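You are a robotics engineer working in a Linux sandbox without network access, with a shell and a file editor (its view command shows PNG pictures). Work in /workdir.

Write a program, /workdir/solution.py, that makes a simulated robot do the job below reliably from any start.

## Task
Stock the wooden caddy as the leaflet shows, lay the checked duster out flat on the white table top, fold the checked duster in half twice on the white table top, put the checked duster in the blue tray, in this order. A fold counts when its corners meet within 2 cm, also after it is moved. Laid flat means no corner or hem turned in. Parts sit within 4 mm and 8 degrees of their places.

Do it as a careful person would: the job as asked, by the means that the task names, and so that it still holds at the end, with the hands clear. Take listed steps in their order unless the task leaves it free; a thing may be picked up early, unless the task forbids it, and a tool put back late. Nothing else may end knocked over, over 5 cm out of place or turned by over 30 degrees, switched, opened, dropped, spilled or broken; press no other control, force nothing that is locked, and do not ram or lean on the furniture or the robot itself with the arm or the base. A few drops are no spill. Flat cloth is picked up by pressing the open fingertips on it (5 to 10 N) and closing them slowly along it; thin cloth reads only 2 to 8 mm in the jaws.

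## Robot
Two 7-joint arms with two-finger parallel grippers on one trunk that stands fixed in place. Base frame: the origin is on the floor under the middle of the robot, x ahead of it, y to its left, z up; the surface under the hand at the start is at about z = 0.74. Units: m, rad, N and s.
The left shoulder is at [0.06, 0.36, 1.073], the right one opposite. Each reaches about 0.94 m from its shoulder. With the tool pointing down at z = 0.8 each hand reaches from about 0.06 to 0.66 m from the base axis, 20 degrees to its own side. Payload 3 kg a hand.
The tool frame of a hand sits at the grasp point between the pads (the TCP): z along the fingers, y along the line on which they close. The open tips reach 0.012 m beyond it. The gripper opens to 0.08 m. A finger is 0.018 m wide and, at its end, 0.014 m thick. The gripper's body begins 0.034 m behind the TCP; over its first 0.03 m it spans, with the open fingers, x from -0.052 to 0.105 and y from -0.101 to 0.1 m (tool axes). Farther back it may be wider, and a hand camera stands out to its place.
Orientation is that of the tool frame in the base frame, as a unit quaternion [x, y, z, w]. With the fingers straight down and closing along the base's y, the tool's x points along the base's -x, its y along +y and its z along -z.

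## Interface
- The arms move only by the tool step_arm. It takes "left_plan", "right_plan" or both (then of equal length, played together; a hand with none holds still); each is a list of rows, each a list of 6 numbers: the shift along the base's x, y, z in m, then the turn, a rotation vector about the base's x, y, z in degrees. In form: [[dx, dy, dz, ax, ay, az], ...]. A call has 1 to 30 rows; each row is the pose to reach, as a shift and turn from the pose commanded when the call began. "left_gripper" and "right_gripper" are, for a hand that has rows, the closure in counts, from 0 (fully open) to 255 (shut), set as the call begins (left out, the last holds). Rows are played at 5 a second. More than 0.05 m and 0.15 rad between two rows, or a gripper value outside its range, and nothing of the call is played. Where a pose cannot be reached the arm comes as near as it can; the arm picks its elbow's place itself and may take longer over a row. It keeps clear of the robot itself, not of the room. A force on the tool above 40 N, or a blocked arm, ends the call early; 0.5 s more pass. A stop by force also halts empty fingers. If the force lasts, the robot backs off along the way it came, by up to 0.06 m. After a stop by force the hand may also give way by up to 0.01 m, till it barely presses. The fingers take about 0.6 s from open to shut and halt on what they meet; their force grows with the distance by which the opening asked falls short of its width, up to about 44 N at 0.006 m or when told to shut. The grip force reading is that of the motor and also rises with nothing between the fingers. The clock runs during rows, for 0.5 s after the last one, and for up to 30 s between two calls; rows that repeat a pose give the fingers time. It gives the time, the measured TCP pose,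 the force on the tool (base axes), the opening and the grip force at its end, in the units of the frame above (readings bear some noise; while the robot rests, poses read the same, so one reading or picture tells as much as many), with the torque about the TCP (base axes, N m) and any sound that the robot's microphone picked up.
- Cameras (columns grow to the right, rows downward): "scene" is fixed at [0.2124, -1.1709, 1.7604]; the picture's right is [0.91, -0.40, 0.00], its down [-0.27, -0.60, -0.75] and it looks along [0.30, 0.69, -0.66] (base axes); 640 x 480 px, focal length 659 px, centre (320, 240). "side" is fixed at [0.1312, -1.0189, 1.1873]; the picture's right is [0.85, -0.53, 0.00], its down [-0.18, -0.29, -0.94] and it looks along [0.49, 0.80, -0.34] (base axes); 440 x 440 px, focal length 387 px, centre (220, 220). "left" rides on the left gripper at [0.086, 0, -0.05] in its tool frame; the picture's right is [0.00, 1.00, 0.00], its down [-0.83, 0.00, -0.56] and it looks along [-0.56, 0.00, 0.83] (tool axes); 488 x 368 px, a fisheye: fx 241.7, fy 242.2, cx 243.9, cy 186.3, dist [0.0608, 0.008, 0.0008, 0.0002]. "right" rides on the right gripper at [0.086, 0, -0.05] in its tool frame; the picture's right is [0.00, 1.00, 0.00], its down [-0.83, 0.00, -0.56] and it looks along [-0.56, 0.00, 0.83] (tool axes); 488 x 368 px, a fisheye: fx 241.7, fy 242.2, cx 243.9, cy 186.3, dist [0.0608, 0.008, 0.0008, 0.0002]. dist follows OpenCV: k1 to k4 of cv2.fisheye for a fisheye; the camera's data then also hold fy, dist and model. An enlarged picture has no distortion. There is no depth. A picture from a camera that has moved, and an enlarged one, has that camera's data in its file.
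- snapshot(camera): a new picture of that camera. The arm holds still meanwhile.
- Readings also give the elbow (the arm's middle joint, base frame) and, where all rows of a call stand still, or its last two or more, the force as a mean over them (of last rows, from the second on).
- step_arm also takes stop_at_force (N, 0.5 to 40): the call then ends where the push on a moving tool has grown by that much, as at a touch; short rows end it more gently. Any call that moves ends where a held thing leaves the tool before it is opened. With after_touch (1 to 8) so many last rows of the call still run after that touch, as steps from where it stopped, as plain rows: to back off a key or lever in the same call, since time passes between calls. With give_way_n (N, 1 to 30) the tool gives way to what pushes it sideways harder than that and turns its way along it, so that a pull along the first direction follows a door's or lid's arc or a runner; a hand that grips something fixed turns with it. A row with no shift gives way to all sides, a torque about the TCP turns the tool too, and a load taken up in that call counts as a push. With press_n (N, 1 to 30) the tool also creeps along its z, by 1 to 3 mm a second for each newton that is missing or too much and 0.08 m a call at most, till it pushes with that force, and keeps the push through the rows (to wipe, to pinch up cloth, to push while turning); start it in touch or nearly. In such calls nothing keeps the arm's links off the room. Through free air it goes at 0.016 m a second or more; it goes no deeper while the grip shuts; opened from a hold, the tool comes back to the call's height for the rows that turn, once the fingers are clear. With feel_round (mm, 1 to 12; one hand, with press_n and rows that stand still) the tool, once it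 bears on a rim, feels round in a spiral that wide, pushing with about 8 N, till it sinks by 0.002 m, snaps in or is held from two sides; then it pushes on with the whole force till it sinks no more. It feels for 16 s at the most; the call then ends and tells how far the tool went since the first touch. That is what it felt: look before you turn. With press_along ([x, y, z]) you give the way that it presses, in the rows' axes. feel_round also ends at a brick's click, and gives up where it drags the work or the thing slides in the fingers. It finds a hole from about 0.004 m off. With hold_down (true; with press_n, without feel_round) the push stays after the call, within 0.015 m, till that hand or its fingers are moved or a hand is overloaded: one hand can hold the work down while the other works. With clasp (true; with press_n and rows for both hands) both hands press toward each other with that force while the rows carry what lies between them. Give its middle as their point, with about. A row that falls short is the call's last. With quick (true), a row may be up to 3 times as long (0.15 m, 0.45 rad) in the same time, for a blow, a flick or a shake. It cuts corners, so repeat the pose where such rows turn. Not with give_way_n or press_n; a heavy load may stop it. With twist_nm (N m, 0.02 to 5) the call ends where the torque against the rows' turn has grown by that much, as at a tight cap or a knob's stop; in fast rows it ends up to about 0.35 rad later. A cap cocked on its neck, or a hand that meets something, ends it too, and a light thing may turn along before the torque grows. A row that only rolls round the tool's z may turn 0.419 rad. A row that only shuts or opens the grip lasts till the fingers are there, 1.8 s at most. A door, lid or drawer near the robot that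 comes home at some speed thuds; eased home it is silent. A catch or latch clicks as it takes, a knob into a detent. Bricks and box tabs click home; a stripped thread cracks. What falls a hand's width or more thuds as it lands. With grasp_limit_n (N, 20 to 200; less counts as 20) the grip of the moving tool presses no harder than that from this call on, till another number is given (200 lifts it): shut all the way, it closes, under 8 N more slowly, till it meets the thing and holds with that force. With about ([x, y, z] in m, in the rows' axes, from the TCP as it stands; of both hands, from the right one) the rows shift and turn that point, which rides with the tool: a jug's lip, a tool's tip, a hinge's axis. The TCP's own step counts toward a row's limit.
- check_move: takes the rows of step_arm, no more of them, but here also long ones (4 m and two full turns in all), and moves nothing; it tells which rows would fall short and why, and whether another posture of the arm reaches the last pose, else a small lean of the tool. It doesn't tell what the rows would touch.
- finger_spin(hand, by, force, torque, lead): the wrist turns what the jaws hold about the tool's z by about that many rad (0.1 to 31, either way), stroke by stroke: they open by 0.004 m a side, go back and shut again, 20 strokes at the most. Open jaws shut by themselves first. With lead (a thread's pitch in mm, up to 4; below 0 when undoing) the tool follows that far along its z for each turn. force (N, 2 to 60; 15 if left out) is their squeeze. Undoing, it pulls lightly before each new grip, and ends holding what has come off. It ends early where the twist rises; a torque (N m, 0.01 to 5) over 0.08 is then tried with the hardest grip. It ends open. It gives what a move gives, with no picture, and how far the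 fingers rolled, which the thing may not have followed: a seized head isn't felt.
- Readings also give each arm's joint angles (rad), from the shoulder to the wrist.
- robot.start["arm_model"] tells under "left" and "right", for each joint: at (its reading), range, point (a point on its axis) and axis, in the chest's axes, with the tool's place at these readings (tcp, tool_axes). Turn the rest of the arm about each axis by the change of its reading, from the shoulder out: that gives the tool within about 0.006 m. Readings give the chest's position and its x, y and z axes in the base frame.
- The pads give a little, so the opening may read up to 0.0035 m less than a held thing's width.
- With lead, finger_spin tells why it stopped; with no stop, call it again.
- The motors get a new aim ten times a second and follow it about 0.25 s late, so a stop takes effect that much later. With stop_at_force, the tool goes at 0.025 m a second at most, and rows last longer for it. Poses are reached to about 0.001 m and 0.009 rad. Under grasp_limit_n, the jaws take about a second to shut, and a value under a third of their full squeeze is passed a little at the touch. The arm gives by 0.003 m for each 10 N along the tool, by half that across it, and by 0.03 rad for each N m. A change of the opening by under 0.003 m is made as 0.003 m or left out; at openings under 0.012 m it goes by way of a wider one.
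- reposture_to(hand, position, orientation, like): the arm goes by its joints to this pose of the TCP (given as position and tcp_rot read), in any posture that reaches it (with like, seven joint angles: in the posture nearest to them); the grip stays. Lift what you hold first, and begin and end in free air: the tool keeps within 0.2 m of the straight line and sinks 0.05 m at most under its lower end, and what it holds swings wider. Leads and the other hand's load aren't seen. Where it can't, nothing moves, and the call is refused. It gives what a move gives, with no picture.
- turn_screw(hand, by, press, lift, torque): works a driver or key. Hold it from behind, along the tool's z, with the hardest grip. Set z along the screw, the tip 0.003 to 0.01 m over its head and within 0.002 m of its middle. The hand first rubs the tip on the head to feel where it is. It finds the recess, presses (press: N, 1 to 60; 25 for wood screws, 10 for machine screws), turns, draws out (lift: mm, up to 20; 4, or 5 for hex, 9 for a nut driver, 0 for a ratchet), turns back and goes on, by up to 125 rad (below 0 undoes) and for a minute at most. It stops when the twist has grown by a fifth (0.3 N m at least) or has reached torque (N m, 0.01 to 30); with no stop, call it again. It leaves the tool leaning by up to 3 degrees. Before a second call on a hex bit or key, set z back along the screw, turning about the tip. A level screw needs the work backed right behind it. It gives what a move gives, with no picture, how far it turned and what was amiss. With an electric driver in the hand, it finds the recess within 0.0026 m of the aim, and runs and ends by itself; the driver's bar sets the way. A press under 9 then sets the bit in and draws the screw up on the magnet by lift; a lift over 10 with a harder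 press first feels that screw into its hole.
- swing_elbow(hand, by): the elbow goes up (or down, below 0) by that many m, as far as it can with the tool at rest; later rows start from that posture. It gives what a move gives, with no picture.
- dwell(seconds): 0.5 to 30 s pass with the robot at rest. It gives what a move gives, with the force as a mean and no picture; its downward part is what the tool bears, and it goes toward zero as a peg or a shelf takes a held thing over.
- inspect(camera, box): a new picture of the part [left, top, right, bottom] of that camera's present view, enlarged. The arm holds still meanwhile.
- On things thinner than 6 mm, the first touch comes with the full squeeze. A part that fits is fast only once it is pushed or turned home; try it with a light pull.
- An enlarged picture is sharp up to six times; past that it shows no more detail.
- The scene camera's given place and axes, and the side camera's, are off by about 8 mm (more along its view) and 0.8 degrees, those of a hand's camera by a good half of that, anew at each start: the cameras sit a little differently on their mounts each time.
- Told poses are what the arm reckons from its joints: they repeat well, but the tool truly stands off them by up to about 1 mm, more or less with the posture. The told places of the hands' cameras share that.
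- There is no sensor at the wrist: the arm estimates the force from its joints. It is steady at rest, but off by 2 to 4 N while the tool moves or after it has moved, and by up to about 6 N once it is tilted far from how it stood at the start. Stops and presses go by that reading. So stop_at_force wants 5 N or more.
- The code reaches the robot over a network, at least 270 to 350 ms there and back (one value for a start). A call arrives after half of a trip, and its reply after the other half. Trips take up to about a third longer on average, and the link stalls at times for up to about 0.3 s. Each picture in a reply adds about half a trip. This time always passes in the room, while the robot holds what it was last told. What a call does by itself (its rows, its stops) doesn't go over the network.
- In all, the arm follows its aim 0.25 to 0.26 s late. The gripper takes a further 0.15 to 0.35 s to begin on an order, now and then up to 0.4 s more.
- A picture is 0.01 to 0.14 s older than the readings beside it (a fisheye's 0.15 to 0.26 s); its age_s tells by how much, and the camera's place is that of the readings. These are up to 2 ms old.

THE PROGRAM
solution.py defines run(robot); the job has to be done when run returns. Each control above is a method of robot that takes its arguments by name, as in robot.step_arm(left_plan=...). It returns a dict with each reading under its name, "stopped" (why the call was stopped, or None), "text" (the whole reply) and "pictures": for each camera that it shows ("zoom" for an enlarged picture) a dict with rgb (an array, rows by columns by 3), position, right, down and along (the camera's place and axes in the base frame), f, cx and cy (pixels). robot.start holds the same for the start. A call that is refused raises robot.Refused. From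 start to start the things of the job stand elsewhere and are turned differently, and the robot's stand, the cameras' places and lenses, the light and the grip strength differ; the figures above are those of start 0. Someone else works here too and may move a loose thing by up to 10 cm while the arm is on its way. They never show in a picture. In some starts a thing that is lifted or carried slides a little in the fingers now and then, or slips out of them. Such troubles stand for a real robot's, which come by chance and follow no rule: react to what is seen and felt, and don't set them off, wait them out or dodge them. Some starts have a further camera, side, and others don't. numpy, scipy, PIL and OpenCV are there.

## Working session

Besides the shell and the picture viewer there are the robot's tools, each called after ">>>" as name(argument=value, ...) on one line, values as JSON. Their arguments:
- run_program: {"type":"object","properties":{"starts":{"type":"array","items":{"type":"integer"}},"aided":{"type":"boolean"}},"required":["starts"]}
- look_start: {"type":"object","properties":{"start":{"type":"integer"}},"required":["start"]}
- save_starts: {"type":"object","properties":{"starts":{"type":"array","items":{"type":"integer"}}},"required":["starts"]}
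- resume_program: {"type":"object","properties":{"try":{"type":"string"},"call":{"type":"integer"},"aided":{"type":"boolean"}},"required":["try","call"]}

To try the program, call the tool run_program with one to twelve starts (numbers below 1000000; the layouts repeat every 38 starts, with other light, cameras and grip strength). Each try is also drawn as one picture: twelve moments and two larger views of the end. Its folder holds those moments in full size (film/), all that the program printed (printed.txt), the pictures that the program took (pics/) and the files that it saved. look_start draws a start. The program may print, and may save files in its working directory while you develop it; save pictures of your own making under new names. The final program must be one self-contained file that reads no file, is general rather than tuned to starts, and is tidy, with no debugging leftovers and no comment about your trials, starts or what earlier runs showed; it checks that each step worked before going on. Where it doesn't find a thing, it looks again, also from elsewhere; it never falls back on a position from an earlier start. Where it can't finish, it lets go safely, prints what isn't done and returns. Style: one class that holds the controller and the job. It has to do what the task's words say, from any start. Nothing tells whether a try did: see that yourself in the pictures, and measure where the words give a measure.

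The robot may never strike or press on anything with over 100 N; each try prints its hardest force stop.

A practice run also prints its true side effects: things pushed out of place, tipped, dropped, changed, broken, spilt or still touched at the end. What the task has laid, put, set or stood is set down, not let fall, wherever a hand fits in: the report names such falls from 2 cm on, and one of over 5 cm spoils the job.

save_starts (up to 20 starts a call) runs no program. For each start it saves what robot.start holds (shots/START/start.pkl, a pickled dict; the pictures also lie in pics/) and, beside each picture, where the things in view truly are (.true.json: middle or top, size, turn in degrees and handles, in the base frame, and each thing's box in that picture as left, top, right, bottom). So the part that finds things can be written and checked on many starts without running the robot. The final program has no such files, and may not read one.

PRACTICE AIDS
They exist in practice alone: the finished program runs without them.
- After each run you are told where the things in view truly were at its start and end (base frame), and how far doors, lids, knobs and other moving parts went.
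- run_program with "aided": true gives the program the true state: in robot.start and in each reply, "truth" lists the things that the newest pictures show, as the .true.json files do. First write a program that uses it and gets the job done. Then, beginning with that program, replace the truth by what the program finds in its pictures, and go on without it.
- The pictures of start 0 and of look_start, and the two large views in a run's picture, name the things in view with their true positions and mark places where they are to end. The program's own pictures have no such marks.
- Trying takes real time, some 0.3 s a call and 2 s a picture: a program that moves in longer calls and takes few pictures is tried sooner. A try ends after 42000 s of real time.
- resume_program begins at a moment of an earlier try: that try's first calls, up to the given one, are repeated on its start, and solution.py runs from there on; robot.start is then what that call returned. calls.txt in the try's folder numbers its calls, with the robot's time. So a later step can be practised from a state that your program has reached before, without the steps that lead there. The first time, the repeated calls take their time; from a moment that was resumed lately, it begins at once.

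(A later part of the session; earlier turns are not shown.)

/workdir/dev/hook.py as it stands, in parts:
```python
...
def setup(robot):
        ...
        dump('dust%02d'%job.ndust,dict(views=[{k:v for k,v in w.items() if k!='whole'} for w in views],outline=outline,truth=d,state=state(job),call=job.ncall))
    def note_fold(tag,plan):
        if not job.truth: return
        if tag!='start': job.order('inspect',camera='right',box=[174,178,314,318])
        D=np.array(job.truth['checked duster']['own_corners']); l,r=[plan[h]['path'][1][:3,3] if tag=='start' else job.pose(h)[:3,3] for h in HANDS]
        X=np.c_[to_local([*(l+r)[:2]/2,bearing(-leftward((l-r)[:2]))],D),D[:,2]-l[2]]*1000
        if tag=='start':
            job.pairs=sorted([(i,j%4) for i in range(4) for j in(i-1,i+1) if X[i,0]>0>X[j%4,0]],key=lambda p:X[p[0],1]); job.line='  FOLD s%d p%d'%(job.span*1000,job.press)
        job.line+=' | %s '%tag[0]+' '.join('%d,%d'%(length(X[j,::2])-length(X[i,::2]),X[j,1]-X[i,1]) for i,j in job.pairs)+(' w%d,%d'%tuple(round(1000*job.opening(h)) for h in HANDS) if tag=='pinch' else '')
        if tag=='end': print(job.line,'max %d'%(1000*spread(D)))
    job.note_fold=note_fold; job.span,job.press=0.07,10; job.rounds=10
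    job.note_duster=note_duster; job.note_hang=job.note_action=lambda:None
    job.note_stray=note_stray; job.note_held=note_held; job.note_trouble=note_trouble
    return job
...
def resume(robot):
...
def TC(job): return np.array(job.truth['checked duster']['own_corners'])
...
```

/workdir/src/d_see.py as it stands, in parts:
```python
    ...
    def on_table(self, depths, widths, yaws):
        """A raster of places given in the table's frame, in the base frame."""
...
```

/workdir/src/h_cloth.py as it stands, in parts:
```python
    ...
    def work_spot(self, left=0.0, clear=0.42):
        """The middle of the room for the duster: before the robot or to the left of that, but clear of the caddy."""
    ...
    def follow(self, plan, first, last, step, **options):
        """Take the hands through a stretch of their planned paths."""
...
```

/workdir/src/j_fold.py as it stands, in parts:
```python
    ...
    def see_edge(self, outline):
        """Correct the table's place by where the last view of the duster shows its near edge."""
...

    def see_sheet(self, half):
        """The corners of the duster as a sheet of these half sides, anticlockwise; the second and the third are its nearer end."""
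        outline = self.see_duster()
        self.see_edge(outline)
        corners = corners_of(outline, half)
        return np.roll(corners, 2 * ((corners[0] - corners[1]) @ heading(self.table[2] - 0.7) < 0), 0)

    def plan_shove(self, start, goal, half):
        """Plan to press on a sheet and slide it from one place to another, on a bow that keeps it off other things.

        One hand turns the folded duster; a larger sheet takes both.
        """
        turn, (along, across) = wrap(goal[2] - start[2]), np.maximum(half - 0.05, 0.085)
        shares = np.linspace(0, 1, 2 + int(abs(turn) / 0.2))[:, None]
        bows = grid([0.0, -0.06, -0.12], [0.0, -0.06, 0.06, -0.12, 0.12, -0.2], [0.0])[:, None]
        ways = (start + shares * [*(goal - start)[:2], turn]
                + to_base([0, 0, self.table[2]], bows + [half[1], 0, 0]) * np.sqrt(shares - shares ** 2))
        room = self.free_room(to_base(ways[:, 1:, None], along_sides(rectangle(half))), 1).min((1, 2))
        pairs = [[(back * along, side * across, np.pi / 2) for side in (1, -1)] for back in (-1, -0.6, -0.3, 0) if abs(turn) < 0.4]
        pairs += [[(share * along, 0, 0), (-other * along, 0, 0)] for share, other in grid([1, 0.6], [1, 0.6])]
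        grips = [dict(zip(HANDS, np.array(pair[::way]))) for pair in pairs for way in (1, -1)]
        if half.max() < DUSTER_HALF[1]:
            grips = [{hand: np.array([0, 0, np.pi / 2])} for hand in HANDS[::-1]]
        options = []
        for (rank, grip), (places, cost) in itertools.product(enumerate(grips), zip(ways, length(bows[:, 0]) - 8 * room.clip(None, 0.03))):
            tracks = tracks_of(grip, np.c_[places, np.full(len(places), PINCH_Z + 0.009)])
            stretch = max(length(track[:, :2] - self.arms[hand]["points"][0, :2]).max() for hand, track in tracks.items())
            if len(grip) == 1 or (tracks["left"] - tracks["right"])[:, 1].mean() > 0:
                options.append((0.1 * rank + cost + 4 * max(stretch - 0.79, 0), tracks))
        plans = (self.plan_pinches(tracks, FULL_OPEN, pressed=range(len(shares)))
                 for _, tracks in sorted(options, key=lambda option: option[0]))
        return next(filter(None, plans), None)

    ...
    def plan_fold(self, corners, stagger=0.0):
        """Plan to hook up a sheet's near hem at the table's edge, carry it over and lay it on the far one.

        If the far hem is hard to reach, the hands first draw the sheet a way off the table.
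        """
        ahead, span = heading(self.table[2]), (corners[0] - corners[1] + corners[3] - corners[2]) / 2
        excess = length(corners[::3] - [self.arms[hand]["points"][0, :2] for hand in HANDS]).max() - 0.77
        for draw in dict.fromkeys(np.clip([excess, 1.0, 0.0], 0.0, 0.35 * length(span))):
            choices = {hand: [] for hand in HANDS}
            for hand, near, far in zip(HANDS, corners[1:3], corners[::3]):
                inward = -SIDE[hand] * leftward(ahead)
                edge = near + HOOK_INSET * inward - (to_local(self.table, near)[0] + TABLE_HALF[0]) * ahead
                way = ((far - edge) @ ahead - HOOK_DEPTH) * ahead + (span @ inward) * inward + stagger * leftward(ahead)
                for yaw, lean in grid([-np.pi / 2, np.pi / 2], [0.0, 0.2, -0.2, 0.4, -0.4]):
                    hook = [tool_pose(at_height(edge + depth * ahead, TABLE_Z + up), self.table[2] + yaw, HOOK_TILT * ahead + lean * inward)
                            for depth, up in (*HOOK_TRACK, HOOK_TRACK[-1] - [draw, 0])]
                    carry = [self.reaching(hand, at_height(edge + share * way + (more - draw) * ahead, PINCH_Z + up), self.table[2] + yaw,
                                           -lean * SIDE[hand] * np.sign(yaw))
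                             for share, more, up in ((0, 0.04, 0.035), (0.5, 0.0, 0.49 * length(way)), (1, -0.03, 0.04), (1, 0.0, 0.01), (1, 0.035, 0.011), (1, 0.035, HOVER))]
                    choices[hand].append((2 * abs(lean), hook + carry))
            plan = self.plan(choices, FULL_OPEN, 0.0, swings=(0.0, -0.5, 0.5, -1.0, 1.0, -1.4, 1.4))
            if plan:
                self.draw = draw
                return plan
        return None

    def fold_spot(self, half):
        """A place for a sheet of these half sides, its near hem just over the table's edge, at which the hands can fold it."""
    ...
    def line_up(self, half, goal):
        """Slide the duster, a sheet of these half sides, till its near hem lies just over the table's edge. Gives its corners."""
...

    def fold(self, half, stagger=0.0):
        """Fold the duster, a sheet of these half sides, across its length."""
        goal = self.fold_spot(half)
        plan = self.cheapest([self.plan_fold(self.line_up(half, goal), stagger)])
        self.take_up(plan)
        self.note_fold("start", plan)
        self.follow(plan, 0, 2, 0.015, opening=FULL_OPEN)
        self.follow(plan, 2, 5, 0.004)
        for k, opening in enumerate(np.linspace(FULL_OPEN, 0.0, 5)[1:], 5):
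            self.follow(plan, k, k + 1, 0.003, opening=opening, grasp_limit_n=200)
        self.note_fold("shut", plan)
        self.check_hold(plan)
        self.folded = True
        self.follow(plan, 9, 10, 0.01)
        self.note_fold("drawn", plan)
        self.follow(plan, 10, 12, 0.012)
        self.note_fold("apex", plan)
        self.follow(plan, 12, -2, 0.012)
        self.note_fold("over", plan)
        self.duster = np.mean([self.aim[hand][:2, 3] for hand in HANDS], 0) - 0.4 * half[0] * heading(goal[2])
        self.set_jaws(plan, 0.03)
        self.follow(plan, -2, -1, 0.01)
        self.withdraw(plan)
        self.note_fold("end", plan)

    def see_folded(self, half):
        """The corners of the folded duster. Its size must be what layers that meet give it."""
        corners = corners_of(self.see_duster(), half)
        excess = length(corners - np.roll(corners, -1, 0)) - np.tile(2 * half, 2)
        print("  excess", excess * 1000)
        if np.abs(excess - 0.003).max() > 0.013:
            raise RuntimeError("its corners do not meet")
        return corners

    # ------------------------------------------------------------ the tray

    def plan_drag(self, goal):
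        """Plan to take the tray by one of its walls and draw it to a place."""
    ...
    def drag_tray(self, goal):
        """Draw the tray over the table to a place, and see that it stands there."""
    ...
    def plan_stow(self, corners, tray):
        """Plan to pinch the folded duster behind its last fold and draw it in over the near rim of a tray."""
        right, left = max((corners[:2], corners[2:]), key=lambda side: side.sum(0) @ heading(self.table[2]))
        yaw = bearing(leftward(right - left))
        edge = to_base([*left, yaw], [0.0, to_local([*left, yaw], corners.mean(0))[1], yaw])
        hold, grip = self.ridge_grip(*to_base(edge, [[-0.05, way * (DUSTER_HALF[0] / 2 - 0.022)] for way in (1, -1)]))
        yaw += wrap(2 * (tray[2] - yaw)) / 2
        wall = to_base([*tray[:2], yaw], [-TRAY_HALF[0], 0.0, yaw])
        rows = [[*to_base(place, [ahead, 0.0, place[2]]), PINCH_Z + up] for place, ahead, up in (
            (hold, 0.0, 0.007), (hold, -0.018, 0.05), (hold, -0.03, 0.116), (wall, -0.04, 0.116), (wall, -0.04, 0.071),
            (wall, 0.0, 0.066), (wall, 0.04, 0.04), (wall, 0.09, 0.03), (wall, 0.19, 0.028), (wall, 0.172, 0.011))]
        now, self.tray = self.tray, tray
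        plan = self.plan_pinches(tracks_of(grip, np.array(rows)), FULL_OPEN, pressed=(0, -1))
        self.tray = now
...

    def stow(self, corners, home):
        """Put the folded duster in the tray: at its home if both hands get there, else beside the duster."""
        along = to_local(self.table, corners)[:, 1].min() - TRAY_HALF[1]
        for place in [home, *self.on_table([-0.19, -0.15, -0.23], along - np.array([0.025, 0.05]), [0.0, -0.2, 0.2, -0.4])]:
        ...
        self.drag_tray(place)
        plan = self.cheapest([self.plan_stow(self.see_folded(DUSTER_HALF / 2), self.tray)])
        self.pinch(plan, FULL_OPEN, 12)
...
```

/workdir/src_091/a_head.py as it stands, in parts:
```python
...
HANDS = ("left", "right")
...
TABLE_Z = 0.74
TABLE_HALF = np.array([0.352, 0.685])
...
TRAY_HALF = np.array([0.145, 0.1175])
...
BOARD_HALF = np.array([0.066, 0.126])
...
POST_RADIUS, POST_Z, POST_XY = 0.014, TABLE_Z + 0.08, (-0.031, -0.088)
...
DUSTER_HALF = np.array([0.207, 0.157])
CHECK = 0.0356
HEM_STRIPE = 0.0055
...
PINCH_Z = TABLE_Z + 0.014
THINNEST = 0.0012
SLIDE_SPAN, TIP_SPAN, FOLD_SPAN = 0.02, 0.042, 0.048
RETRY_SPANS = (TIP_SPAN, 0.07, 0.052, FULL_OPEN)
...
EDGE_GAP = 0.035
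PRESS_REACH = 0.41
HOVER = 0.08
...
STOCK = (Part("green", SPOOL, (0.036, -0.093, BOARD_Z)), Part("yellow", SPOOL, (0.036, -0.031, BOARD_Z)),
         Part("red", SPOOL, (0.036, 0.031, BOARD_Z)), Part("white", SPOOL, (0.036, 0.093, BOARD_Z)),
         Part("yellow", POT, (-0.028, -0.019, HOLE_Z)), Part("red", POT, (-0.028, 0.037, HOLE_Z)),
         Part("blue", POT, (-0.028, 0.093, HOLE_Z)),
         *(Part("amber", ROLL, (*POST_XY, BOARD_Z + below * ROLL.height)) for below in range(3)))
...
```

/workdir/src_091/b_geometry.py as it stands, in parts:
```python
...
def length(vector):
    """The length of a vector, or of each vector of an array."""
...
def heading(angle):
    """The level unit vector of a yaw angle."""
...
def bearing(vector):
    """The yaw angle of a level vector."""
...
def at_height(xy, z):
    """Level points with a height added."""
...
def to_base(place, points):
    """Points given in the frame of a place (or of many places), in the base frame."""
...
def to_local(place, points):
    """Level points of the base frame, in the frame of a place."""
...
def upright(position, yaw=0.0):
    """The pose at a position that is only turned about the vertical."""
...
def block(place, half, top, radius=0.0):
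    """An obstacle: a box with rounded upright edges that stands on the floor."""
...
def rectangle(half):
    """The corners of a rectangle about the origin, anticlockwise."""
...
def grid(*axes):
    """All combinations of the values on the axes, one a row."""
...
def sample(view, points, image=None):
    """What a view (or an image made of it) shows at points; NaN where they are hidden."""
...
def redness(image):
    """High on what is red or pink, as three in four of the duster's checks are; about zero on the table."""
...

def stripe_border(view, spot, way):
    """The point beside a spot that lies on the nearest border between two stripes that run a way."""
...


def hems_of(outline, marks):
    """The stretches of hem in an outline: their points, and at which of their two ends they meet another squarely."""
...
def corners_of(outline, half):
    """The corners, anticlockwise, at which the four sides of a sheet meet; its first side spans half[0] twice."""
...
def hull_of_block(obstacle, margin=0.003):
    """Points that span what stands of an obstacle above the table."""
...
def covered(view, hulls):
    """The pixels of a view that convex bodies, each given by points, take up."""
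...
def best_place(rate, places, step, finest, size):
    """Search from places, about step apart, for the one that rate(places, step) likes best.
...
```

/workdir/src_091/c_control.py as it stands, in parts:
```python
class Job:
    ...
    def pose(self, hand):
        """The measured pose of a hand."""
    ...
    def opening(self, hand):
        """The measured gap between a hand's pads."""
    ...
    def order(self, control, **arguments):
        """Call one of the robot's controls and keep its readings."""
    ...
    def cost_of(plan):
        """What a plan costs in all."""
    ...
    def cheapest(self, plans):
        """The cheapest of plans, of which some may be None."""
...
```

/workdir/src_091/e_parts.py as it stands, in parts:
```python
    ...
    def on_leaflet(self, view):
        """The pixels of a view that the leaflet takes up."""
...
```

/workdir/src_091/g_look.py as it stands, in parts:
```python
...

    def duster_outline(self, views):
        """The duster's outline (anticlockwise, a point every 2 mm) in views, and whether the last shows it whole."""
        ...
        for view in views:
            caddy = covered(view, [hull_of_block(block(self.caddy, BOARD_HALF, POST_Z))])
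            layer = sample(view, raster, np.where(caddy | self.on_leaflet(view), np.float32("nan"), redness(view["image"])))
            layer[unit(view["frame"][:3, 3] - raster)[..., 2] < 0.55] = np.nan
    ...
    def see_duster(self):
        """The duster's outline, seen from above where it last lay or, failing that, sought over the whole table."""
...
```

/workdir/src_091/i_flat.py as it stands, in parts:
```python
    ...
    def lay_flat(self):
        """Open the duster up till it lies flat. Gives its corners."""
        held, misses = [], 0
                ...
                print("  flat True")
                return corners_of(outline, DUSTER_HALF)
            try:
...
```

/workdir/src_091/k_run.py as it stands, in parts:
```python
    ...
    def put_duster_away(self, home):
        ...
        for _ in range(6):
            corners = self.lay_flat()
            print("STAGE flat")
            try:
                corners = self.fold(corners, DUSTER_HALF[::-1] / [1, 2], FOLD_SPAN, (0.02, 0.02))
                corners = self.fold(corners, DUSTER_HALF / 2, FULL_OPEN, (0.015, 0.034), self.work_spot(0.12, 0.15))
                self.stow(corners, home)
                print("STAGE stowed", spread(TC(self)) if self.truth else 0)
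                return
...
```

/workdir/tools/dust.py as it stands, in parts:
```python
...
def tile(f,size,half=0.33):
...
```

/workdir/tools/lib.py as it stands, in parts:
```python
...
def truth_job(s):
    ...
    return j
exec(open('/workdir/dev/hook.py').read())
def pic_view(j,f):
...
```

```bash
cd /workdir && python3 - <<'E'
s=open('src/j_fold.py').read()
a=s.index('    def see_folded'); b=s.index('    # ------------------------------------------------------------ the tray')
s=s[:a]+'''    def turn_round(self):
        """Turn the folded duster so that its last fold is its far side, and bring it near the table's edge."""
        corners = self.see_sheet(QUARTER_HALF)
        along = to_local(self.table, self.work_spot(0.12, 0.25))[1]
        self.shove(np.array([*corners.mean(0), bearing(corners[0] - corners[1])]),
                   self.on_table([QUARTER_HALF[0] + 0.05 - TABLE_HALF[0]], [along], [np.pi])[0], QUARTER_HALF)

'''+s[b:]
a=s.index('    def see_sheet'); b=s.index('    def plan_shove')
s=s[:a]+'''    def see_sheet(self, half):
        """The duster's corners, anticlockwise from the far left one. It must be a neat sheet of these half sides."""
        outline = self.see_duster()
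        self.see_edge(outline)
        corners = corners_of(outline, half)
        excess = length(corners - np.roll(corners, -1, 0)) - np.tile(2 * half, 2)
        print("  excess", excess * 1000)
        if np.abs(excess - 0.002).max() > 0.015:
            raise RuntimeError("its corners are not where they belong")
        return np.roll(corners, 2 * ((corners[0] - corners[1]) @ heading(self.table[2] - 0.7) < 0), 0)

'''+s[b:]
s=s.replace('''grips = [{hand: np.array([0, 0, np.pi / 2])} for hand in HANDS[::-1]]''','''grips = [{hand: np.array([0, 0, yaw])} for yaw in (0.0, 0.7, -0.7) for hand in HANDS]''')
s=s.replace('''        right, left = max((corners[:2], corners[2:]), key=lambda side: side.sum(0) @ heading(self.table[2]))
''','''        left, right = corners[::3]
''')
s=s.replace('self.see_folded(DUSTER_HALF / 2)','self.see_sheet(QUARTER_HALF)')
s=s.replace('''    def stow(self, corners, home):''','''    def stow(self, home):''').replace('''        along = to_local(self.table, corners)[:, 1].min() - TRAY_HALF[1]''','''        corners = self.see_sheet(QUARTER_HALF)
        along = to_local(self.table, corners)[:, 1].min() - TRAY_HALF[1]''')
open('src/j_fold.py','w').write(s)
s=open('src/a_head.py').read()
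s=s.replace('''CHECK = 0.0356''','''FOLDED_HALF, QUARTER_HALF = DUSTER_HALF[::-1] / [1, 2], DUSTER_HALF[::-1] / 2
CHECK = 0.0356''').replace('SLIDE_SPAN, TIP_SPAN, FOLD_SPAN = 0.02, 0.042, 0.048','SLIDE_SPAN, TIP_SPAN = 0.02, 0.042')
open('src/a_head.py','w').write(s)
s=open('src/b_geometry.py').read()
a=s.index('def stripe_border'); b=s.index('def hems_of'); open('src/b_geometry.py','w').write(s[:a]+s[b:])
s=open('src/k_run.py').read()
a=s.index('                corners = self.fold(corners, DUSTER_HALF[::-1]'); b=s.index('                print("STAGE stowed"')
s=s[:a]+'''                self.fold(DUSTER_HALF, -0.003)
                self.fold(FOLDED_HALF)
                self.turn_round()
                self.stow(home)
'''+s[b:]
s=s.replace('corners = self.lay_flat()','self.lay_flat()').replace('self.see_folded(DUSTER_HALF / 2)','self.see_sheet(QUARTER_HALF)')
open('src/k_run.py','w').write(s)
s=open('src/i_flat.py').read()
s=s.replace('return corners_of(outline, DUSTER_HALF)','return').replace('till it lies flat. Gives its corners.','till it lies flat.')
open('src/i_flat.py','w').write(s)
E
cat > tools/feas3.py <<'E'
from lib import *
import sys
class Done(Exception): pass
def one(s):
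    j=truth_job(s); j.loose=[]; j.seated=list(STOCK); home=j.tray; j.tray=j.on_table([-0.15],[-0.54],[0.0])[0]; out=['%2d'%s]
    E=np.array([*to_base(j.table,[-TABLE_HALF[0],0]),j.table[2]]); loc=lambda p:np.round(to_local(E,p),2)
    try:
        g=j.fold_spot(FOLDED_HALF); P=[np.array([*to_base(g,[0.0785-j.draw,0]),g[2]+0.01])]
        j.see_sheet=lambda h:to_base([*P[0][:2],j.table[2]],rectangle(h))
        def shove(a,b,h):
            p=j.cheapest([j.plan_shove(a,b,h)]); out.extend([*p,'%.1f'%j.cost_of(p),loc(a),loc(b)]); P[0]=b; j.duster=b[:2]
        j.shove=shove; j.turn_round()
        def drag(place):
            out.extend(['home' if place is home else (loc(place),round(place[2]-E[2],1)),'%.1f'%j.cost_of(j.plan_stow(j.see_sheet(QUARTER_HALF),place)),*j.plan_drag(place)]); raise Done
        j.drag_tray=drag; j.stow(home)
    except Done: pass
    except RuntimeError as e: out+=[str(e)]
    print(*out,flush=True)
for s in map(int,sys.argv[1:]): one(s)
E
cd tools; export OMP_NUM_THREADS=1 OPENBLAS_NUM_THREADS=1; (python3 feas3.py $(seq 0 18) > /tmp/a.txt 2>&1 & python3 feas3.py $(seq 19 37) > /tmp/b.txt 2>&1; wait); cat /tmp/a.txt /tmp/b.txt
```

```text
 0 left 0.0 [ 0.23 -0.04] [0.13 0.07] (array([ 0.16, -0.18]), np.float64(0.0)) 1.6 right
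 1 left 0.0 [ 0.22 -0.  ] [0.13 0.11] (array([ 0.16, -0.14]), np.float64(0.0)) 1.3 right
 2 left 0.0 [ 0.22 -0.06] [0.13 0.05] (array([ 0.16, -0.19]), np.float64(0.0)) 1.3 right
 3 left 0.0 [0.23 0.01] [0.13 0.12] (array([ 0.16, -0.13]), np.float64(0.0)) 1.6 right
 4 left 0.0 [ 0.23 -0.  ] [0.13 0.11] (array([ 0.16, -0.14]), np.float64(0.0)) 1.6 right
 5 left 0.0 [0.22 0.02] [0.13 0.14] (array([ 0.16, -0.11]), np.float64(0.0)) 1.6 right
 6 left 0.0 [0.22 0.05] [0.13 0.16] (array([ 0.16, -0.09]), np.float64(0.0)) 1.3 right
 7 left 0.0 [0.23 0.01] [0.13 0.12] (array([ 0.16, -0.13]), np.float64(0.0)) 1.6 right
 8 left 0.0 [0.22 0.03] [0.13 0.15] (array([ 0.16, -0.09]), np.float64(0.0)) 1.3 right
 9 left 0.0 [ 0.22 -0.04] [0.13 0.08] (array([ 0.16, -0.17]), np.float64(0.0)) 1.3 right
10 left 0.0 [0.12 0.08] [0.13 0.16] (array([ 0.12, -0.11]), np.float64(0.2)) 2.2 right
11 left 0.0 [0.22 0.04] [0.13 0.15] (array([ 0.16, -0.1 ]), np.float64(0.0)) 1.5 right
12 left 0.0 [ 0.23 -0.02] [0.13 0.09] home 2.0 right
13 left 0.0 [ 0.22 -0.05] [0.13 0.07] (array([ 0.16, -0.18]), np.float64(0.0)) 1.6 right
14 left 0.0 [0.22 0.06] [0.13 0.17] (array([ 0.16, -0.07]), np.float64(0.0)) 1.7 right
15 left 0.0 [ 0.22 -0.04] [0.13 0.07] (array([ 0.16, -0.18]), np.float64(0.0)) 1.3 right
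16 left 0.0 [0.22 0.06] [0.13 0.17] (array([ 0.16, -0.07]), np.float64(0.0)) 1.4 right
17 left 0.0 [ 0.23 -0.01] [0.13 0.1 ] (array([ 0.16, -0.14]), np.float64(0.0)) 1.6 right
18 left 0.0 [ 0.23 -0.08] [0.13 0.03] (array([ 0.16, -0.22]), np.float64(0.0)) 1.6 right
19 left 0.0 [ 0.22 -0.09] [0.13 0.02] (array([ 0.16, -0.22]), np.float64(0.0)) 1.6 right
20 left 0.0 [ 0.22 -0.  ] [0.13 0.11] home 1.7 right
21 left 0.0 [ 0.22 -0.01] [0.13 0.1 ] (array([ 0.16, -0.14]), np.float64(0.0)) 1.3 right
22 left 0.0 [0.22 0.04] [0.13 0.15] (array([ 0.16, -0.09]), np.float64(0.0)) 1.3 right
23 left 0.0 [ 0.22 -0.02] [0.13 0.09] (array([ 0.16, -0.16]), np.float64(0.0)) 1.3 right
24 left 0.0 [0.22 0.06] [0.13 0.17] (array([ 0.16, -0.08]), np.float64(0.0)) 1.4 right
25 left 0.0 [0.23 0.09] [0.13 0.2 ] (array([ 0.16, -0.05]), np.float64(0.0)) 1.3 right
26 left 0.0 [ 0.22 -0.15] [ 0.13 -0.08] (array([ 0.16, -0.32]), np.float64(0.0)) 1.3 right
27 left 0.0 [ 0.22 -0.15] [ 0.13 -0.1 ] (array([ 0.16, -0.35]), np.float64(0.0)) 1.6 right
28 left 0.1 [ 0.2  -0.02] [0.13 0.09] (array([ 0.16, -0.16]), np.float64(0.0)) 1.7 right
29 left 0.0 [ 0.22 -0.06] [0.13 0.05] (array([ 0.16, -0.19]), np.float64(0.0)) 1.5 right
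30 left 0.0 [0.22 0.05] [0.13 0.16] (array([ 0.16, -0.09]), np.float64(0.0)) 1.7 right
31 left 0.0 [ 0.22 -0.01] [0.13 0.1 ] (array([ 0.16, -0.14]), np.float64(0.0)) 1.3 right
32 left 0.0 [0.22 0.01] [0.13 0.13] (array([ 0.16, -0.12]), np.float64(0.0)) 1.3 right
33 left 0.1 [ 0.17 -0.07] [0.13 0.04] (array([ 0.16, -0.2 ]), np.float64(0.0)) 1.7 right
34 left 0.0 [ 0.22 -0.09] [0.13 0.03] (array([ 0.16, -0.22]), np.float64(0.0)) 1.6 right
35 left 0.0 [ 0.23 -0.06] [0.13 0.05] (array([ 0.16, -0.2 ]), np.float64(0.0)) 1.6 right
36 left 0.0 [ 0.22 -0.15] [ 0.13 -0.03] home 1.3 right
37 left 0.5 [ 0.17 -0.1 ] [0.13 0.01] (array([ 0.16, -0.24]), np.float64(0.0)) 2.1 right
```

```bash
cd /workdir && python3 - <<'E'
s=open('dev/hook.py').read()
a=s.index('    def note_fold'); b=s.index('    job.note_fold=note_fold')
s=s[:a]+'''    def note_fold(tag,plan):
        if not job.truth or tag=='apex' or (tag=='drawn' and job.draw<0.005): return
        for h in HANDS if tag in('shut','over') else ['right'] if tag=='drawn' else []: job.order('inspect',camera=h,box=[144,130,344,330])
        if tag=='end': return
        F=np.array([*to_base(job.table,[-TABLE_HALF[0],0]),job.table[2]]); D=TC(job); X=np.c_[to_local(F,D),D[:,2]-TABLE_Z]*1000
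        if tag=='start': job.corder=np.lexsort((-X[:,1],X[:,0]>100)); job.cmid=X[:,1].mean()
        print('  P',tag,np.round(X[job.corder]-[0,job.cmid,0]).astype(int).tolist(),*['%s %s w%.1f'%(h[0],np.round(np.r_[to_local(F,job.pose(h)[:3,3]),job.pose(h)[2,3]-PINCH_Z]*1000-[0,job.cmid,0]),job.opening(h)*1000) for h in HANDS],'draw %d'%(1000*job.draw))
'''+s[b:]
open('dev/hook.py','w').write(s)
s=open('src/j_fold.py').read()
s=s.replace("for hand in HANDS]).max() - 0.77","for hand in HANDS]).max() - FOLD_REACH")
open('src/j_fold.py','w').write(s)
s=open('src/a_head.py').read()
s=s.replace("PRESS_REACH = 0.41","PRESS_REACH, FOLD_REACH = 0.41, 0.77")
open('src/a_head.py','w').write(s)
E
cat > dev/g1.py <<'E'
FOLD_REACH=0.64
def run(robot):
    job=resume(robot); job.loose=[p for p in job.loose if p.spot[1]<0.25]
    try:
        job.fold(DUSTER_HALF,-0.003); globals()['FOLD_REACH']=0.62; job.fold(FOLDED_HALF); job.turn_round(); job.stow(job.home); job.drag_tray(job.home); job.see_sheet(QUARTER_HALF)
    except Exception: traceback.print_exc(file=sys.stdout)
E
tools/build.sh dev/hook.py dev/states.py dev/g1.py
```

```text
(no output)
```

>>> resume_program(try="082_start148", call=138, aided=true)

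```text
start 148: the program ran to its end; ended at 578 s after 117 calls; force stops 0; side effects: none; picture: runs/092_start148/film.png
truly, at the start (base frame, m): wooden caddy middle [0.583, 0.498, 0.78], turned -84.0 degrees; white sleeving spool middle [0.422, 0.678, 0.762], turned 2.0 degrees; red sleeving spool middle [0.338, 0.408, 0.762], turned 130.0 degrees; yellow sleeving spool middle [0.523, 0.294, 0.762], turned 134.0 degrees; green sleeving spool middle [0.435, 0.422, 0.762], turned 30.0 degrees; blue terminal pot middle [0.426, 0.219, 0.764], turned 130.0 degrees; red terminal pot middle [0.356, 0.329, 0.764], turned -94.0 degrees; yellow terminal pot middle [0.346, 0.612, 0.764], turned -7.0 degrees; amber tape roll middle [0.302, 0.492, 0.749], turned 161.0 degrees; amber tape roll middle [0.388, 0.544, 0.749], turned -90.0 degrees; amber tape roll middle [0.619, 0.704, 0.749], turned -160.0 degrees; checked duster middle [0.631, 0.011, 0.766], its own corners [[0.51, 0.058, 0.741], [0.594, 0.01, 0.741], [0.739, -0.057, 0.741], [0.566, -0.049, 0.743]], 21% lying open; white table top top [0.691, 0.121, 0.74], turned -77.0 degrees; tray top [0.722, -0.334, 0.744], turned -72.0 degrees
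truly, at the end (base frame, m): wooden caddy middle [0.583, 0.498, 0.78], turned -84.0 degrees; white sleeving spool middle [0.422, 0.678, 0.762], turned 2.0 degrees; red sleeving spool middle [0.338, 0.408, 0.762], turned 130.0 degrees; yellow sleeving spool middle [0.523, 0.294, 0.762], turned 134.0 degrees; green sleeving spool middle [0.435, 0.422, 0.762], turned 30.0 degrees; blue terminal pot middle [0.426, 0.219, 0.764], turned 130.0 degrees; red terminal pot middle [0.356, 0.329, 0.764], turned -94.0 degrees; yellow terminal pot middle [0.346, 0.612, 0.764], turned -7.0 degrees; amber tape roll middle [0.302, 0.492, 0.749], turned 161.0 degrees; amber tape roll middle [0.388, 0.544, 0.749], turned -90.0 degrees; amber tape roll middle [0.619, 0.704, 0.749], turned -160.0 degrees; checked duster middle [0.472, 0.101, 0.745], its own corners [[0.411, 0.005, 0.741], [0.41, -0.024, 0.741], [0.408, -0.01, 0.743], [0.433, 0.003, 0.741]], 29% lying open; white table top top [0.691, 0.121, 0.74], turned -77.0 degrees; tray top [0.659, -0.437, 0.744], turned -78.0 degrees
```

```bash
cd /workdir && grep -v "^#\|MOVED" runs/092*/log.txt | cut -c1-200; grep "stop" runs/092*/log.txt | cut -c1-220; cat tools/zs.py; python3 tools/zs.py 200 6
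```

```text
  DUSTER 1 [[0.364, 0.115], [0.672, 0.182], [0.757, -0.221], [0.452, -0.281]] adj [315. 412. 311. 406.] 0.75 1.0
  edge 0.00184921193627534 0.005023578185067962 1.0
  excess [-1.4083  6.145   6.9649  4.8371]
  overhangs [-348.7793  -29.9522]
  DUSTER 2 [[0.392, -0.197], [0.33, 0.113], [0.73, 0.193], [0.791, -0.108]] adj [316. 408. 307. 409.] 0.75 1.0
  edge -0.0009497879425748235 0.0005924053430502452 1.0
  excess [4.5332 3.8064 5.6792 7.78  ]
  overhangs [ 7.8358 12.467 ]
  DUSTER 3 [[0.392, -0.197], [0.327, 0.112], [0.729, 0.193], [0.791, -0.109]] adj [316. 410. 308. 409.] 0.75 1.0
  edge -0.0001749645387184283 0.00020696381727150492 1.0
  excess [6.6491 4.573  4.0891 7.9603]
  overhangs [10.5423 11.2662]
  P start [[-7, 160, 1], [-11, -155, -1], [403, 152, 10], [398, -157, 9]] l [  8. 143.  56.] w80.0 r [   8. -136.   56.] w79.7 draw 139
  P shut [[7, 156, 23], [6, -149, 31], [402, 153, 10], [396, -155, 9]] l [  9. 143.   5.] w2.0 r [   9. -136.    4.] w1.9 draw 139
  P drawn [[-132, 157, 22], [-133, -148, 31], [257, 158, 10], [257, -150, 8]] l [-130.  143.    4.] w1.9 r [-130. -135.    4.] w1.9 draw 139
  P over [[250, 149, 28], [245, -155, 37], [258, 163, 1], [266, -150, 9]] l [250. 135.  10.] w1.9 r [ 245. -143.   10.] w1.9 draw 139
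  DUSTER 4 [[0.668, -0.14], [0.603, 0.165], [0.586, 0.171], [0.662, -0.133]] adj [312.  18. 313.  10.] 0.756 0.51
  edge 0.0010151742509140551 -0.0005208333978723723 1.0
  excess [ 9.9636  4.0398 11.8964  0.9267]
  overhangs [-275.2825  -67.3584]
  DUSTER 5 [[0.654, 0.123], [0.348, 0.062], [0.342, 0.045], [0.648, 0.117]] adj [312.  18. 314.  10.] 0.756 0.52
  edge -0.00026974133612069274 -0.0008092715698623798 1.0
  excess [15.2548  2.5549  8.1394  5.383 ]
  overhangs [8.9746 6.6666]
  DUSTER 6 [[0.654, 0.113], [0.346, 0.061], [0.34, 0.044], [0.647, 0.107]] adj [312.  18. 313.  10.] 0.755 0.51
  edge 0.00013404130561406595 -4.271215132334305e-05 1.0
  excess [12.791   2.5851  5.6862  5.5407]
  overhangs [ 9.5027 13.0183]
  P start [[0, 13, 3], [-10, -2, 4], [311, -3, 11], [303, -7, 7]] l [ 8. -5. 56.] w80.0 r [   8. -175.   56.] w79.7 draw 67
  P shut [[7, 11, 19], [7, -2, 21], [307, -28, 11], [299, -29, 7]] l [ 9. -5.  6.] w3.5 r [   9. -174.    5.] w3.2 draw 67
  P drawn [[-60, 12, 18], [-60, -2, 20], [242, -33, 8], [221, -27, 6]] l [-59.  -5.   5.] w2.6 r [ -58. -175.    4.] w3.1 draw 67
  P over [[227, -4, 23], [227, -18, 25], [242, -32, 5], [219, -27, 0]] l [228. -21.  10.] w2.6 r [ 218. -190.   10.] w3.1 draw 67
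  DUSTER 7 [[0.591, 0.07], [0.59, 0.099], [0.594, 0.085], [0.569, 0.071]] adj [29. 15. 29. 22.] 0.762 0.29
  edge 0.0 0.0 0.0
  excess [ 7.4621 11.3003 14.8782 16.5252]
  DUSTER 8 [[0.411, 0.005], [0.41, -0.024], [0.408, -0.01], [0.433, 0.003]] adj [29. 14. 28. 22.] 0.761 0.29
  edge -0.00039566743192836584 0.002262386587102344 1.0
  excess [18.1706  6.097   7.8975 14.3364]
Traceback (most recent call last):
  File "solution.py", line 2511, in run
    job.fold(DUSTER_HALF,-0.003); globals()['FOLD_REACH']=0.62; job.fold(FOLDED_HALF); job.turn_round(); job.stow(job.home); job.drag_tray(job.home); job.see_sheet(QUARTER_HALF)
                                                                                                         ~~~~~~~~^^^^^^^^^^
  File "solution.py", line 2340, in stow
    corners = self.see_sheet(QUARTER_HALF)
  File "solution.py", line 2166, in see_sheet
    raise RuntimeError("its corners are not where they belong")
RuntimeError: its corners are not where they belong
#7 340.0/12 step  l n9 p[0.5297, 0.1045, 0.7552] f[1.1, -0.8, -0.1] w0.08 r n9 p[0.5994, -0.2017, 0.7552] f[0.7, 0.1, 1.2] w0.0797  stop_at_force stopped in row 8 (right hand): the force on the tool changed by as much as
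#21 375.5/59 step  l n9 p[0.3854, 0.0723, 0.754] f[0.3, -0.7, 0.8] w0.08 r n9 p[0.4275, -0.1366, 0.7537] f[1.2, -1.2, 0.8] w0.0797  stop_at_force stopped in row 9 (left hand): the force on the tool changed by as much as 
#57 450.1/180 step  l n9 p[0.5113, 0.1053, 0.7562] f[1.6, -1.4, 1.3] w0.08 r n9 p[0.5594, -0.1028, 0.7564] f[1.1, -0.7, 0.2] w0.0797  stop_at_force stopped in row 8 (left hand): the force on the tool changed by as much a
#72 485.2/228 step  l n9 p[0.3899, 0.0524, 0.7563] f[0.6, -0.5, 2.3] w0.08 r n9 p[0.4288, -0.1124, 0.7556] f[0.8, -0.6, 1.0] w0.0797  stop_at_force stopped in row 8 (left hand): the force on the tool changed by as much a
#109 560.6/357 step  l n9 p[0.5409, -0.03, 0.7562] f[1.0, -0.6, 1.2] w0.08  stop_at_force stopped in row 8 (left hand): the force on the tool changed by as much as was asked; the commanded pose now lies on the row's line
# zs.py size cols [skip]: all zoom pictures of the last run
exec(open('/workdir/tools/lib.py').read())
import os
r=os.environ.get('R') or sorted(glob.glob('/workdir/runs/*'))[-1]; s=int(sys.argv[1])
F=sorted(glob.glob(r+'/pics/*zoom*.png'),key=lambda f:int(f.split('/')[-1].split('_')[0]))[int(sys.argv[3]) if len(sys.argv)>3 else 0::int(sys.argv[4]) if len(sys.argv)>4 else 1]
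montage([cv2.resize(L(f),(s,s),interpolation=cv2.INTER_AREA) for f in F],int(sys.argv[2]),'/workdir/view/a.png')
```

View /workdir/view/a.png

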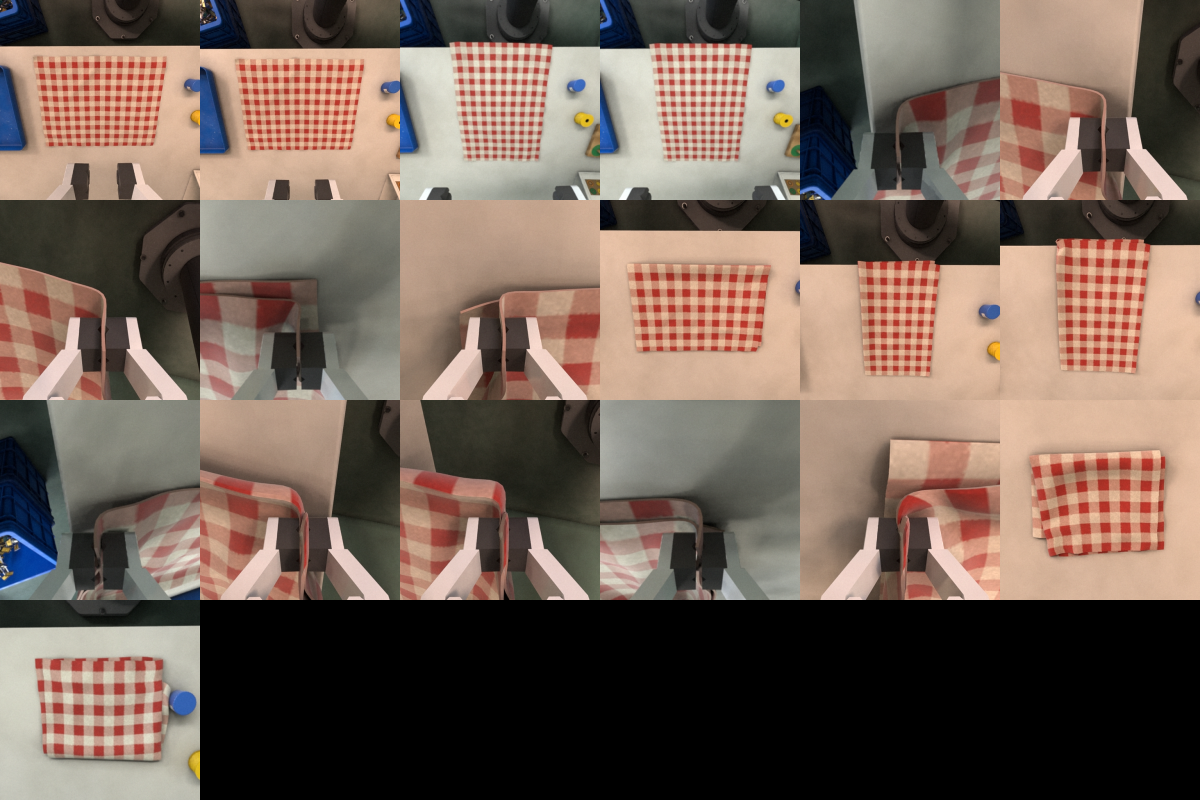

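```bash
cd /workdir && python3 - <<'E'
s=open('src/j_fold.py').read()
a=s.index('    def fold(self')
s=s[:a]+'''    def drift(self, corners, drawn):
        """The pose by which a sheet's far end has strayed, as the hands see it, from where a level shift would take it."""
        place = np.array([*corners[::3].mean(0), self.table[2]])
        spots = at_height(grid(np.arange(-0.09, 0.035, 0.006), np.arange(-0.19, 0.19, 0.006)), TABLE_Z + 0.004)
        before = np.clip(redness(sample(self.duster_view, to_base(place, spots))), 0, 0.6)
        layers = [(view, np.where(self.on_fittings(view), np.float32("nan"), np.clip(redness(view["image"]), 0, 0.6)))
                  for view in map(self.look, HANDS)]

        def likeness(places, _):
            now = [sample(view, to_base(places[:, None], spots), layer) for view, layer in layers]
            return np.nansum((np.array(now) - 0.2) * (before - np.nanmean(before)), 0)

        place[:2] += drawn
        offsets = np.linspace(-0.04, 0.04, 11)
        found, marks = best_place(likeness, place + grid(offsets, offsets, np.linspace(-0.15, 0.15, 7)), 0.008, 0.0005, 0.16)
        print("  drift", to_local(place, found) * 1000, round(found[2] - place[2], 3), marks.mean() / np.nanvar(before))
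        return upright(at_height(found, 0.0), found[2]) @ np.linalg.inv(upright(at_height(place, 0.0), place[2]))

'''+s[a:]
s=s.replace('''        plan = self.cheapest([self.plan_fold(self.line_up(half, goal), stagger)])
''','''        corners = self.line_up(half, goal)
        plan = self.cheapest([self.plan_fold(corners, stagger)])
''')
s=s.replace('''        self.note_fold("apex", plan)
''','''        drift = self.drift(corners, (plan["left"]["path"][9] - plan["left"]["path"][8])[:2, 3])
        for way in plan.values():
            way["path"] = list(drift @ way["path"])
        self.note_fold("apex", plan)
''').replace('self.follow(plan, 12, -2, 0.012)','self.follow(plan, 11, -2, 0.012, exact=False)').replace('self.follow(plan, -2, -1, 0.01)\n        self.withdraw','self.follow(plan, -2, -1, 0.01, exact=False)\n        self.withdraw')
open('src/j_fold.py','w').write(s)
s=open('src/g_look.py').read()
s=s.replace('''    def duster_outline(self''','''    def on_fittings(self, view):
        """The pixels of a view that the stocked caddy and the leaflet take up."""
        return covered(view, [hull_of_block(block(self.caddy, BOARD_HALF, POST_Z))]) | self.on_leaflet(view)

    def duster_outline(self''').replace('''            caddy = covered(view, [hull_of_block(block(self.caddy, BOARD_HALF, POST_Z))])
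''','').replace('caddy | self.on_leaflet(view)','self.on_fittings(view)')
open('src/g_look.py','w').write(s)
s=open('dev/hook.py').read()
s=s.replace("if not job.truth or tag=='apex' or (tag=='drawn' and job.draw<0.005): return","if not job.truth or tag=='drawn': return")
open('dev/hook.py','w').write(s)
E
tools/build.sh dev/hook.py dev/states.py dev/g1.py
```

```text
(no output)
```

>>> resume_program(try="082_start148", call=138, aided=true)

```text
start 148: the program ran to its end; ended at 682 s after 162 calls; force stops 0; side effects: none; picture: runs/093_start148/film.png
truly, at the start (base frame, m): wooden caddy middle [0.583, 0.498, 0.78], turned -84.0 degrees; white sleeving spool middle [0.422, 0.678, 0.762], turned 2.0 degrees; red sleeving spool middle [0.338, 0.408, 0.762], turned 130.0 degrees; yellow sleeving spool middle [0.523, 0.294, 0.762], turned 134.0 degrees; green sleeving spool middle [0.435, 0.422, 0.762], turned 30.0 degrees; blue terminal pot middle [0.426, 0.219, 0.764], turned 130.0 degrees; red terminal pot middle [0.356, 0.329, 0.764], turned -94.0 degrees; yellow terminal pot middle [0.346, 0.612, 0.764], turned -7.0 degrees; amber tape roll middle [0.302, 0.492, 0.749], turned 161.0 degrees; amber tape roll middle [0.388, 0.544, 0.749], turned -90.0 degrees; amber tape roll middle [0.619, 0.704, 0.749], turned -160.0 degrees; checked duster middle [0.631, 0.011, 0.766], its own corners [[0.51, 0.058, 0.741], [0.594, 0.01, 0.741], [0.739, -0.057, 0.741], [0.566, -0.049, 0.743]], 21% lying open; white table top top [0.691, 0.121, 0.74], turned -77.0 degrees; tray top [0.722, -0.334, 0.744], turned -72.0 degrees
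truly, at the end (base frame, m): wooden caddy middle [0.583, 0.498, 0.78], turned -84.0 degrees; white sleeving spool middle [0.422, 0.678, 0.762], turned 2.0 degrees; red sleeving spool middle [0.338, 0.408, 0.762], turned 130.0 degrees; yellow sleeving spool middle [0.523, 0.294, 0.762], turned 134.0 degrees; green sleeving spool middle [0.435, 0.422, 0.762], turned 30.0 degrees; blue terminal pot middle [0.426, 0.219, 0.764], turned 130.0 degrees; red terminal pot middle [0.356, 0.329, 0.764], turned -94.0 degrees; yellow terminal pot middle [0.346, 0.612, 0.764], turned -7.0 degrees; amber tape roll middle [0.302, 0.492, 0.749], turned 161.0 degrees; amber tape roll middle [0.388, 0.544, 0.749], turned -90.0 degrees; amber tape roll middle [0.619, 0.704, 0.749], turned -160.0 degrees; checked duster middle [0.721, -0.336, 0.748], its own corners [[0.675, -0.452, 0.748], [0.674, -0.453, 0.75], [0.686, -0.452, 0.75], [0.676, -0.452, 0.746]], 26% lying open; white table top top [0.691, 0.121, 0.74], turned -77.0 degrees; tray top [0.725, -0.333, 0.744], turned -73.0 degrees
```

```bash
cd /workdir && grep -v "^#\|MOVED\|  edge" runs/093*/log.txt | cut -c1-200; grep "limit" runs/093*/log.txt | cut -c1-220; python3 tools/zs.py 200 6 3
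```

```text
  DUSTER 1 [[0.364, 0.115], [0.672, 0.182], [0.757, -0.221], [0.452, -0.281]] adj [315. 412. 311. 406.] 0.75 1.0
  excess [-1.2937  6.42    7.2969  4.7599]
  overhangs [-348.2597  -29.5143]
  DUSTER 2 [[0.392, -0.196], [0.33, 0.114], [0.732, 0.194], [0.792, -0.108]] adj [316. 410. 308. 410.] 0.75 0.99
  excess [5.3634 4.0242 6.4625 7.7928]
  overhangs [ 7.3674 11.9471]
  DUSTER 3 [[0.393, -0.196], [0.328, 0.113], [0.73, 0.194], [0.791, -0.108]] adj [316. 410. 308. 408.] 0.75 0.98
  excess [7.4871 4.1282 3.5182 9.0904]
  overhangs [10.4775 10.6424]
  P start [[-6, 160, 1], [-10, -155, 0], [404, 152, 10], [398, -156, 9]] l [  8. 142.  56.] w80.0 r [   8. -135.   56.] w79.7 draw 139
  P shut [[8, 156, 20], [7, -149, 30], [404, 152, 10], [398, -156, 9]] l [  9. 142.   4.] w1.8 r [   9. -135.    5.] w1.9 draw 139
  drift [-1.4721 -6.722 ] -0.019 1.8271806
  P apex [[56, 152, 208], [52, -153, 215], [266, 146, 10], [256, -162, 8]] l [ 56. 139. 192.] w1.8 r [  53. -139.  188.] w1.9 draw 139
  P over [[253, 142, 26], [241, -162, 36], [267, 146, 10], [266, -163, 9]] l [252. 129.  10.] w1.8 r [ 241. -149.   10.] w1.9 draw 139
  DUSTER 4 [[0.666, -0.145], [0.598, 0.157], [0.597, 0.161], [0.664, -0.143]] adj [310.   4. 311.   3.] 0.75 0.51
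  excess [ 8.4373  1.295   4.5606 -0.8974]
  overhangs [-269.8361  -63.7353]
  DUSTER 5 [[0.646, 0.126], [0.343, 0.056], [0.339, 0.056], [0.645, 0.125]] adj [311.   4. 314.   3.] 0.75 0.51
  excess [ 7.6069 -1.3995  8.34    1.439 ]
  overhangs [9.4745 6.9095]
  DUSTER 6 [[0.646, 0.123], [0.341, 0.056], [0.338, 0.056], [0.644, 0.122]] adj [312.   3. 313.   4.] 0.75 0.51
  excess [ 6.8917 -0.0373  8.0377  1.4165]
  overhangs [9.7496 9.2768]
  P start [[-9, 1, 4], [-6, 0, 5], [306, 0, 10], [304, -1, 7]] l [  8. -16.  56.] w79.9 r [   8. -183.   56.] w79.7 draw 77
  P shut [[7, 2, 20], [8, 0, 22], [305, 1, 10], [304, 0, 7]] l [ 10. -17.   5.] w3.0 r [   9. -183.    6.] w3.4 draw 77
  drift [-5.4547  2.8737] -0.027 1.8664862
  P apex [[67, 2, 158], [67, -1, 159], [224, 3, 10], [222, 3, 8]] l [ 68. -17. 142.] w2.6 r [  69. -184.  143.] w2.6 draw 77
  P over [[210, 6, 28], [211, 3, 29], [231, 2, 10], [231, 2, 8]] l [211. -14.  12.] w3.0 r [ 208. -181.   11.] w2.6 draw 77
  DUSTER 7 [[0.575, 0.112], [0.576, 0.113], [0.568, 0.114], [0.574, 0.112]] adj [2. 8. 7. 1.] 0.756 0.26
  excess [4.3914 4.1476 2.9932 2.2594]
  DUSTER 8 [[0.415, -0.013], [0.413, -0.014], [0.422, -0.014], [0.415, -0.013]] adj [3. 9. 8. 2.] 0.756 0.26
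  excess [3.5033 2.2941 2.8296 3.7852]
  DUSTER 9 [[0.415, -0.013], [0.413, -0.014], [0.422, -0.014], [0.415, -0.013]] adj [3. 9. 8. 2.] 0.756 0.26
  excess [3.4432 2.6451 2.9923 5.1661]
  DUSTER 10 [[0.498, -0.249], [0.498, -0.25], [0.511, -0.249], [0.5, -0.249]] adj [ 2. 13. 11.  2.] 0.765 0.27
  excess [-0.9303  2.8755  4.5632  0.9191]
  DUSTER 11 [[0.675, -0.452], [0.674, -0.453], [0.686, -0.452], [0.676, -0.452]] adj [ 2. 12. 11.  2.] 0.764 0.26
  excess [-2.587   6.5482  3.8118  5.5498]
```

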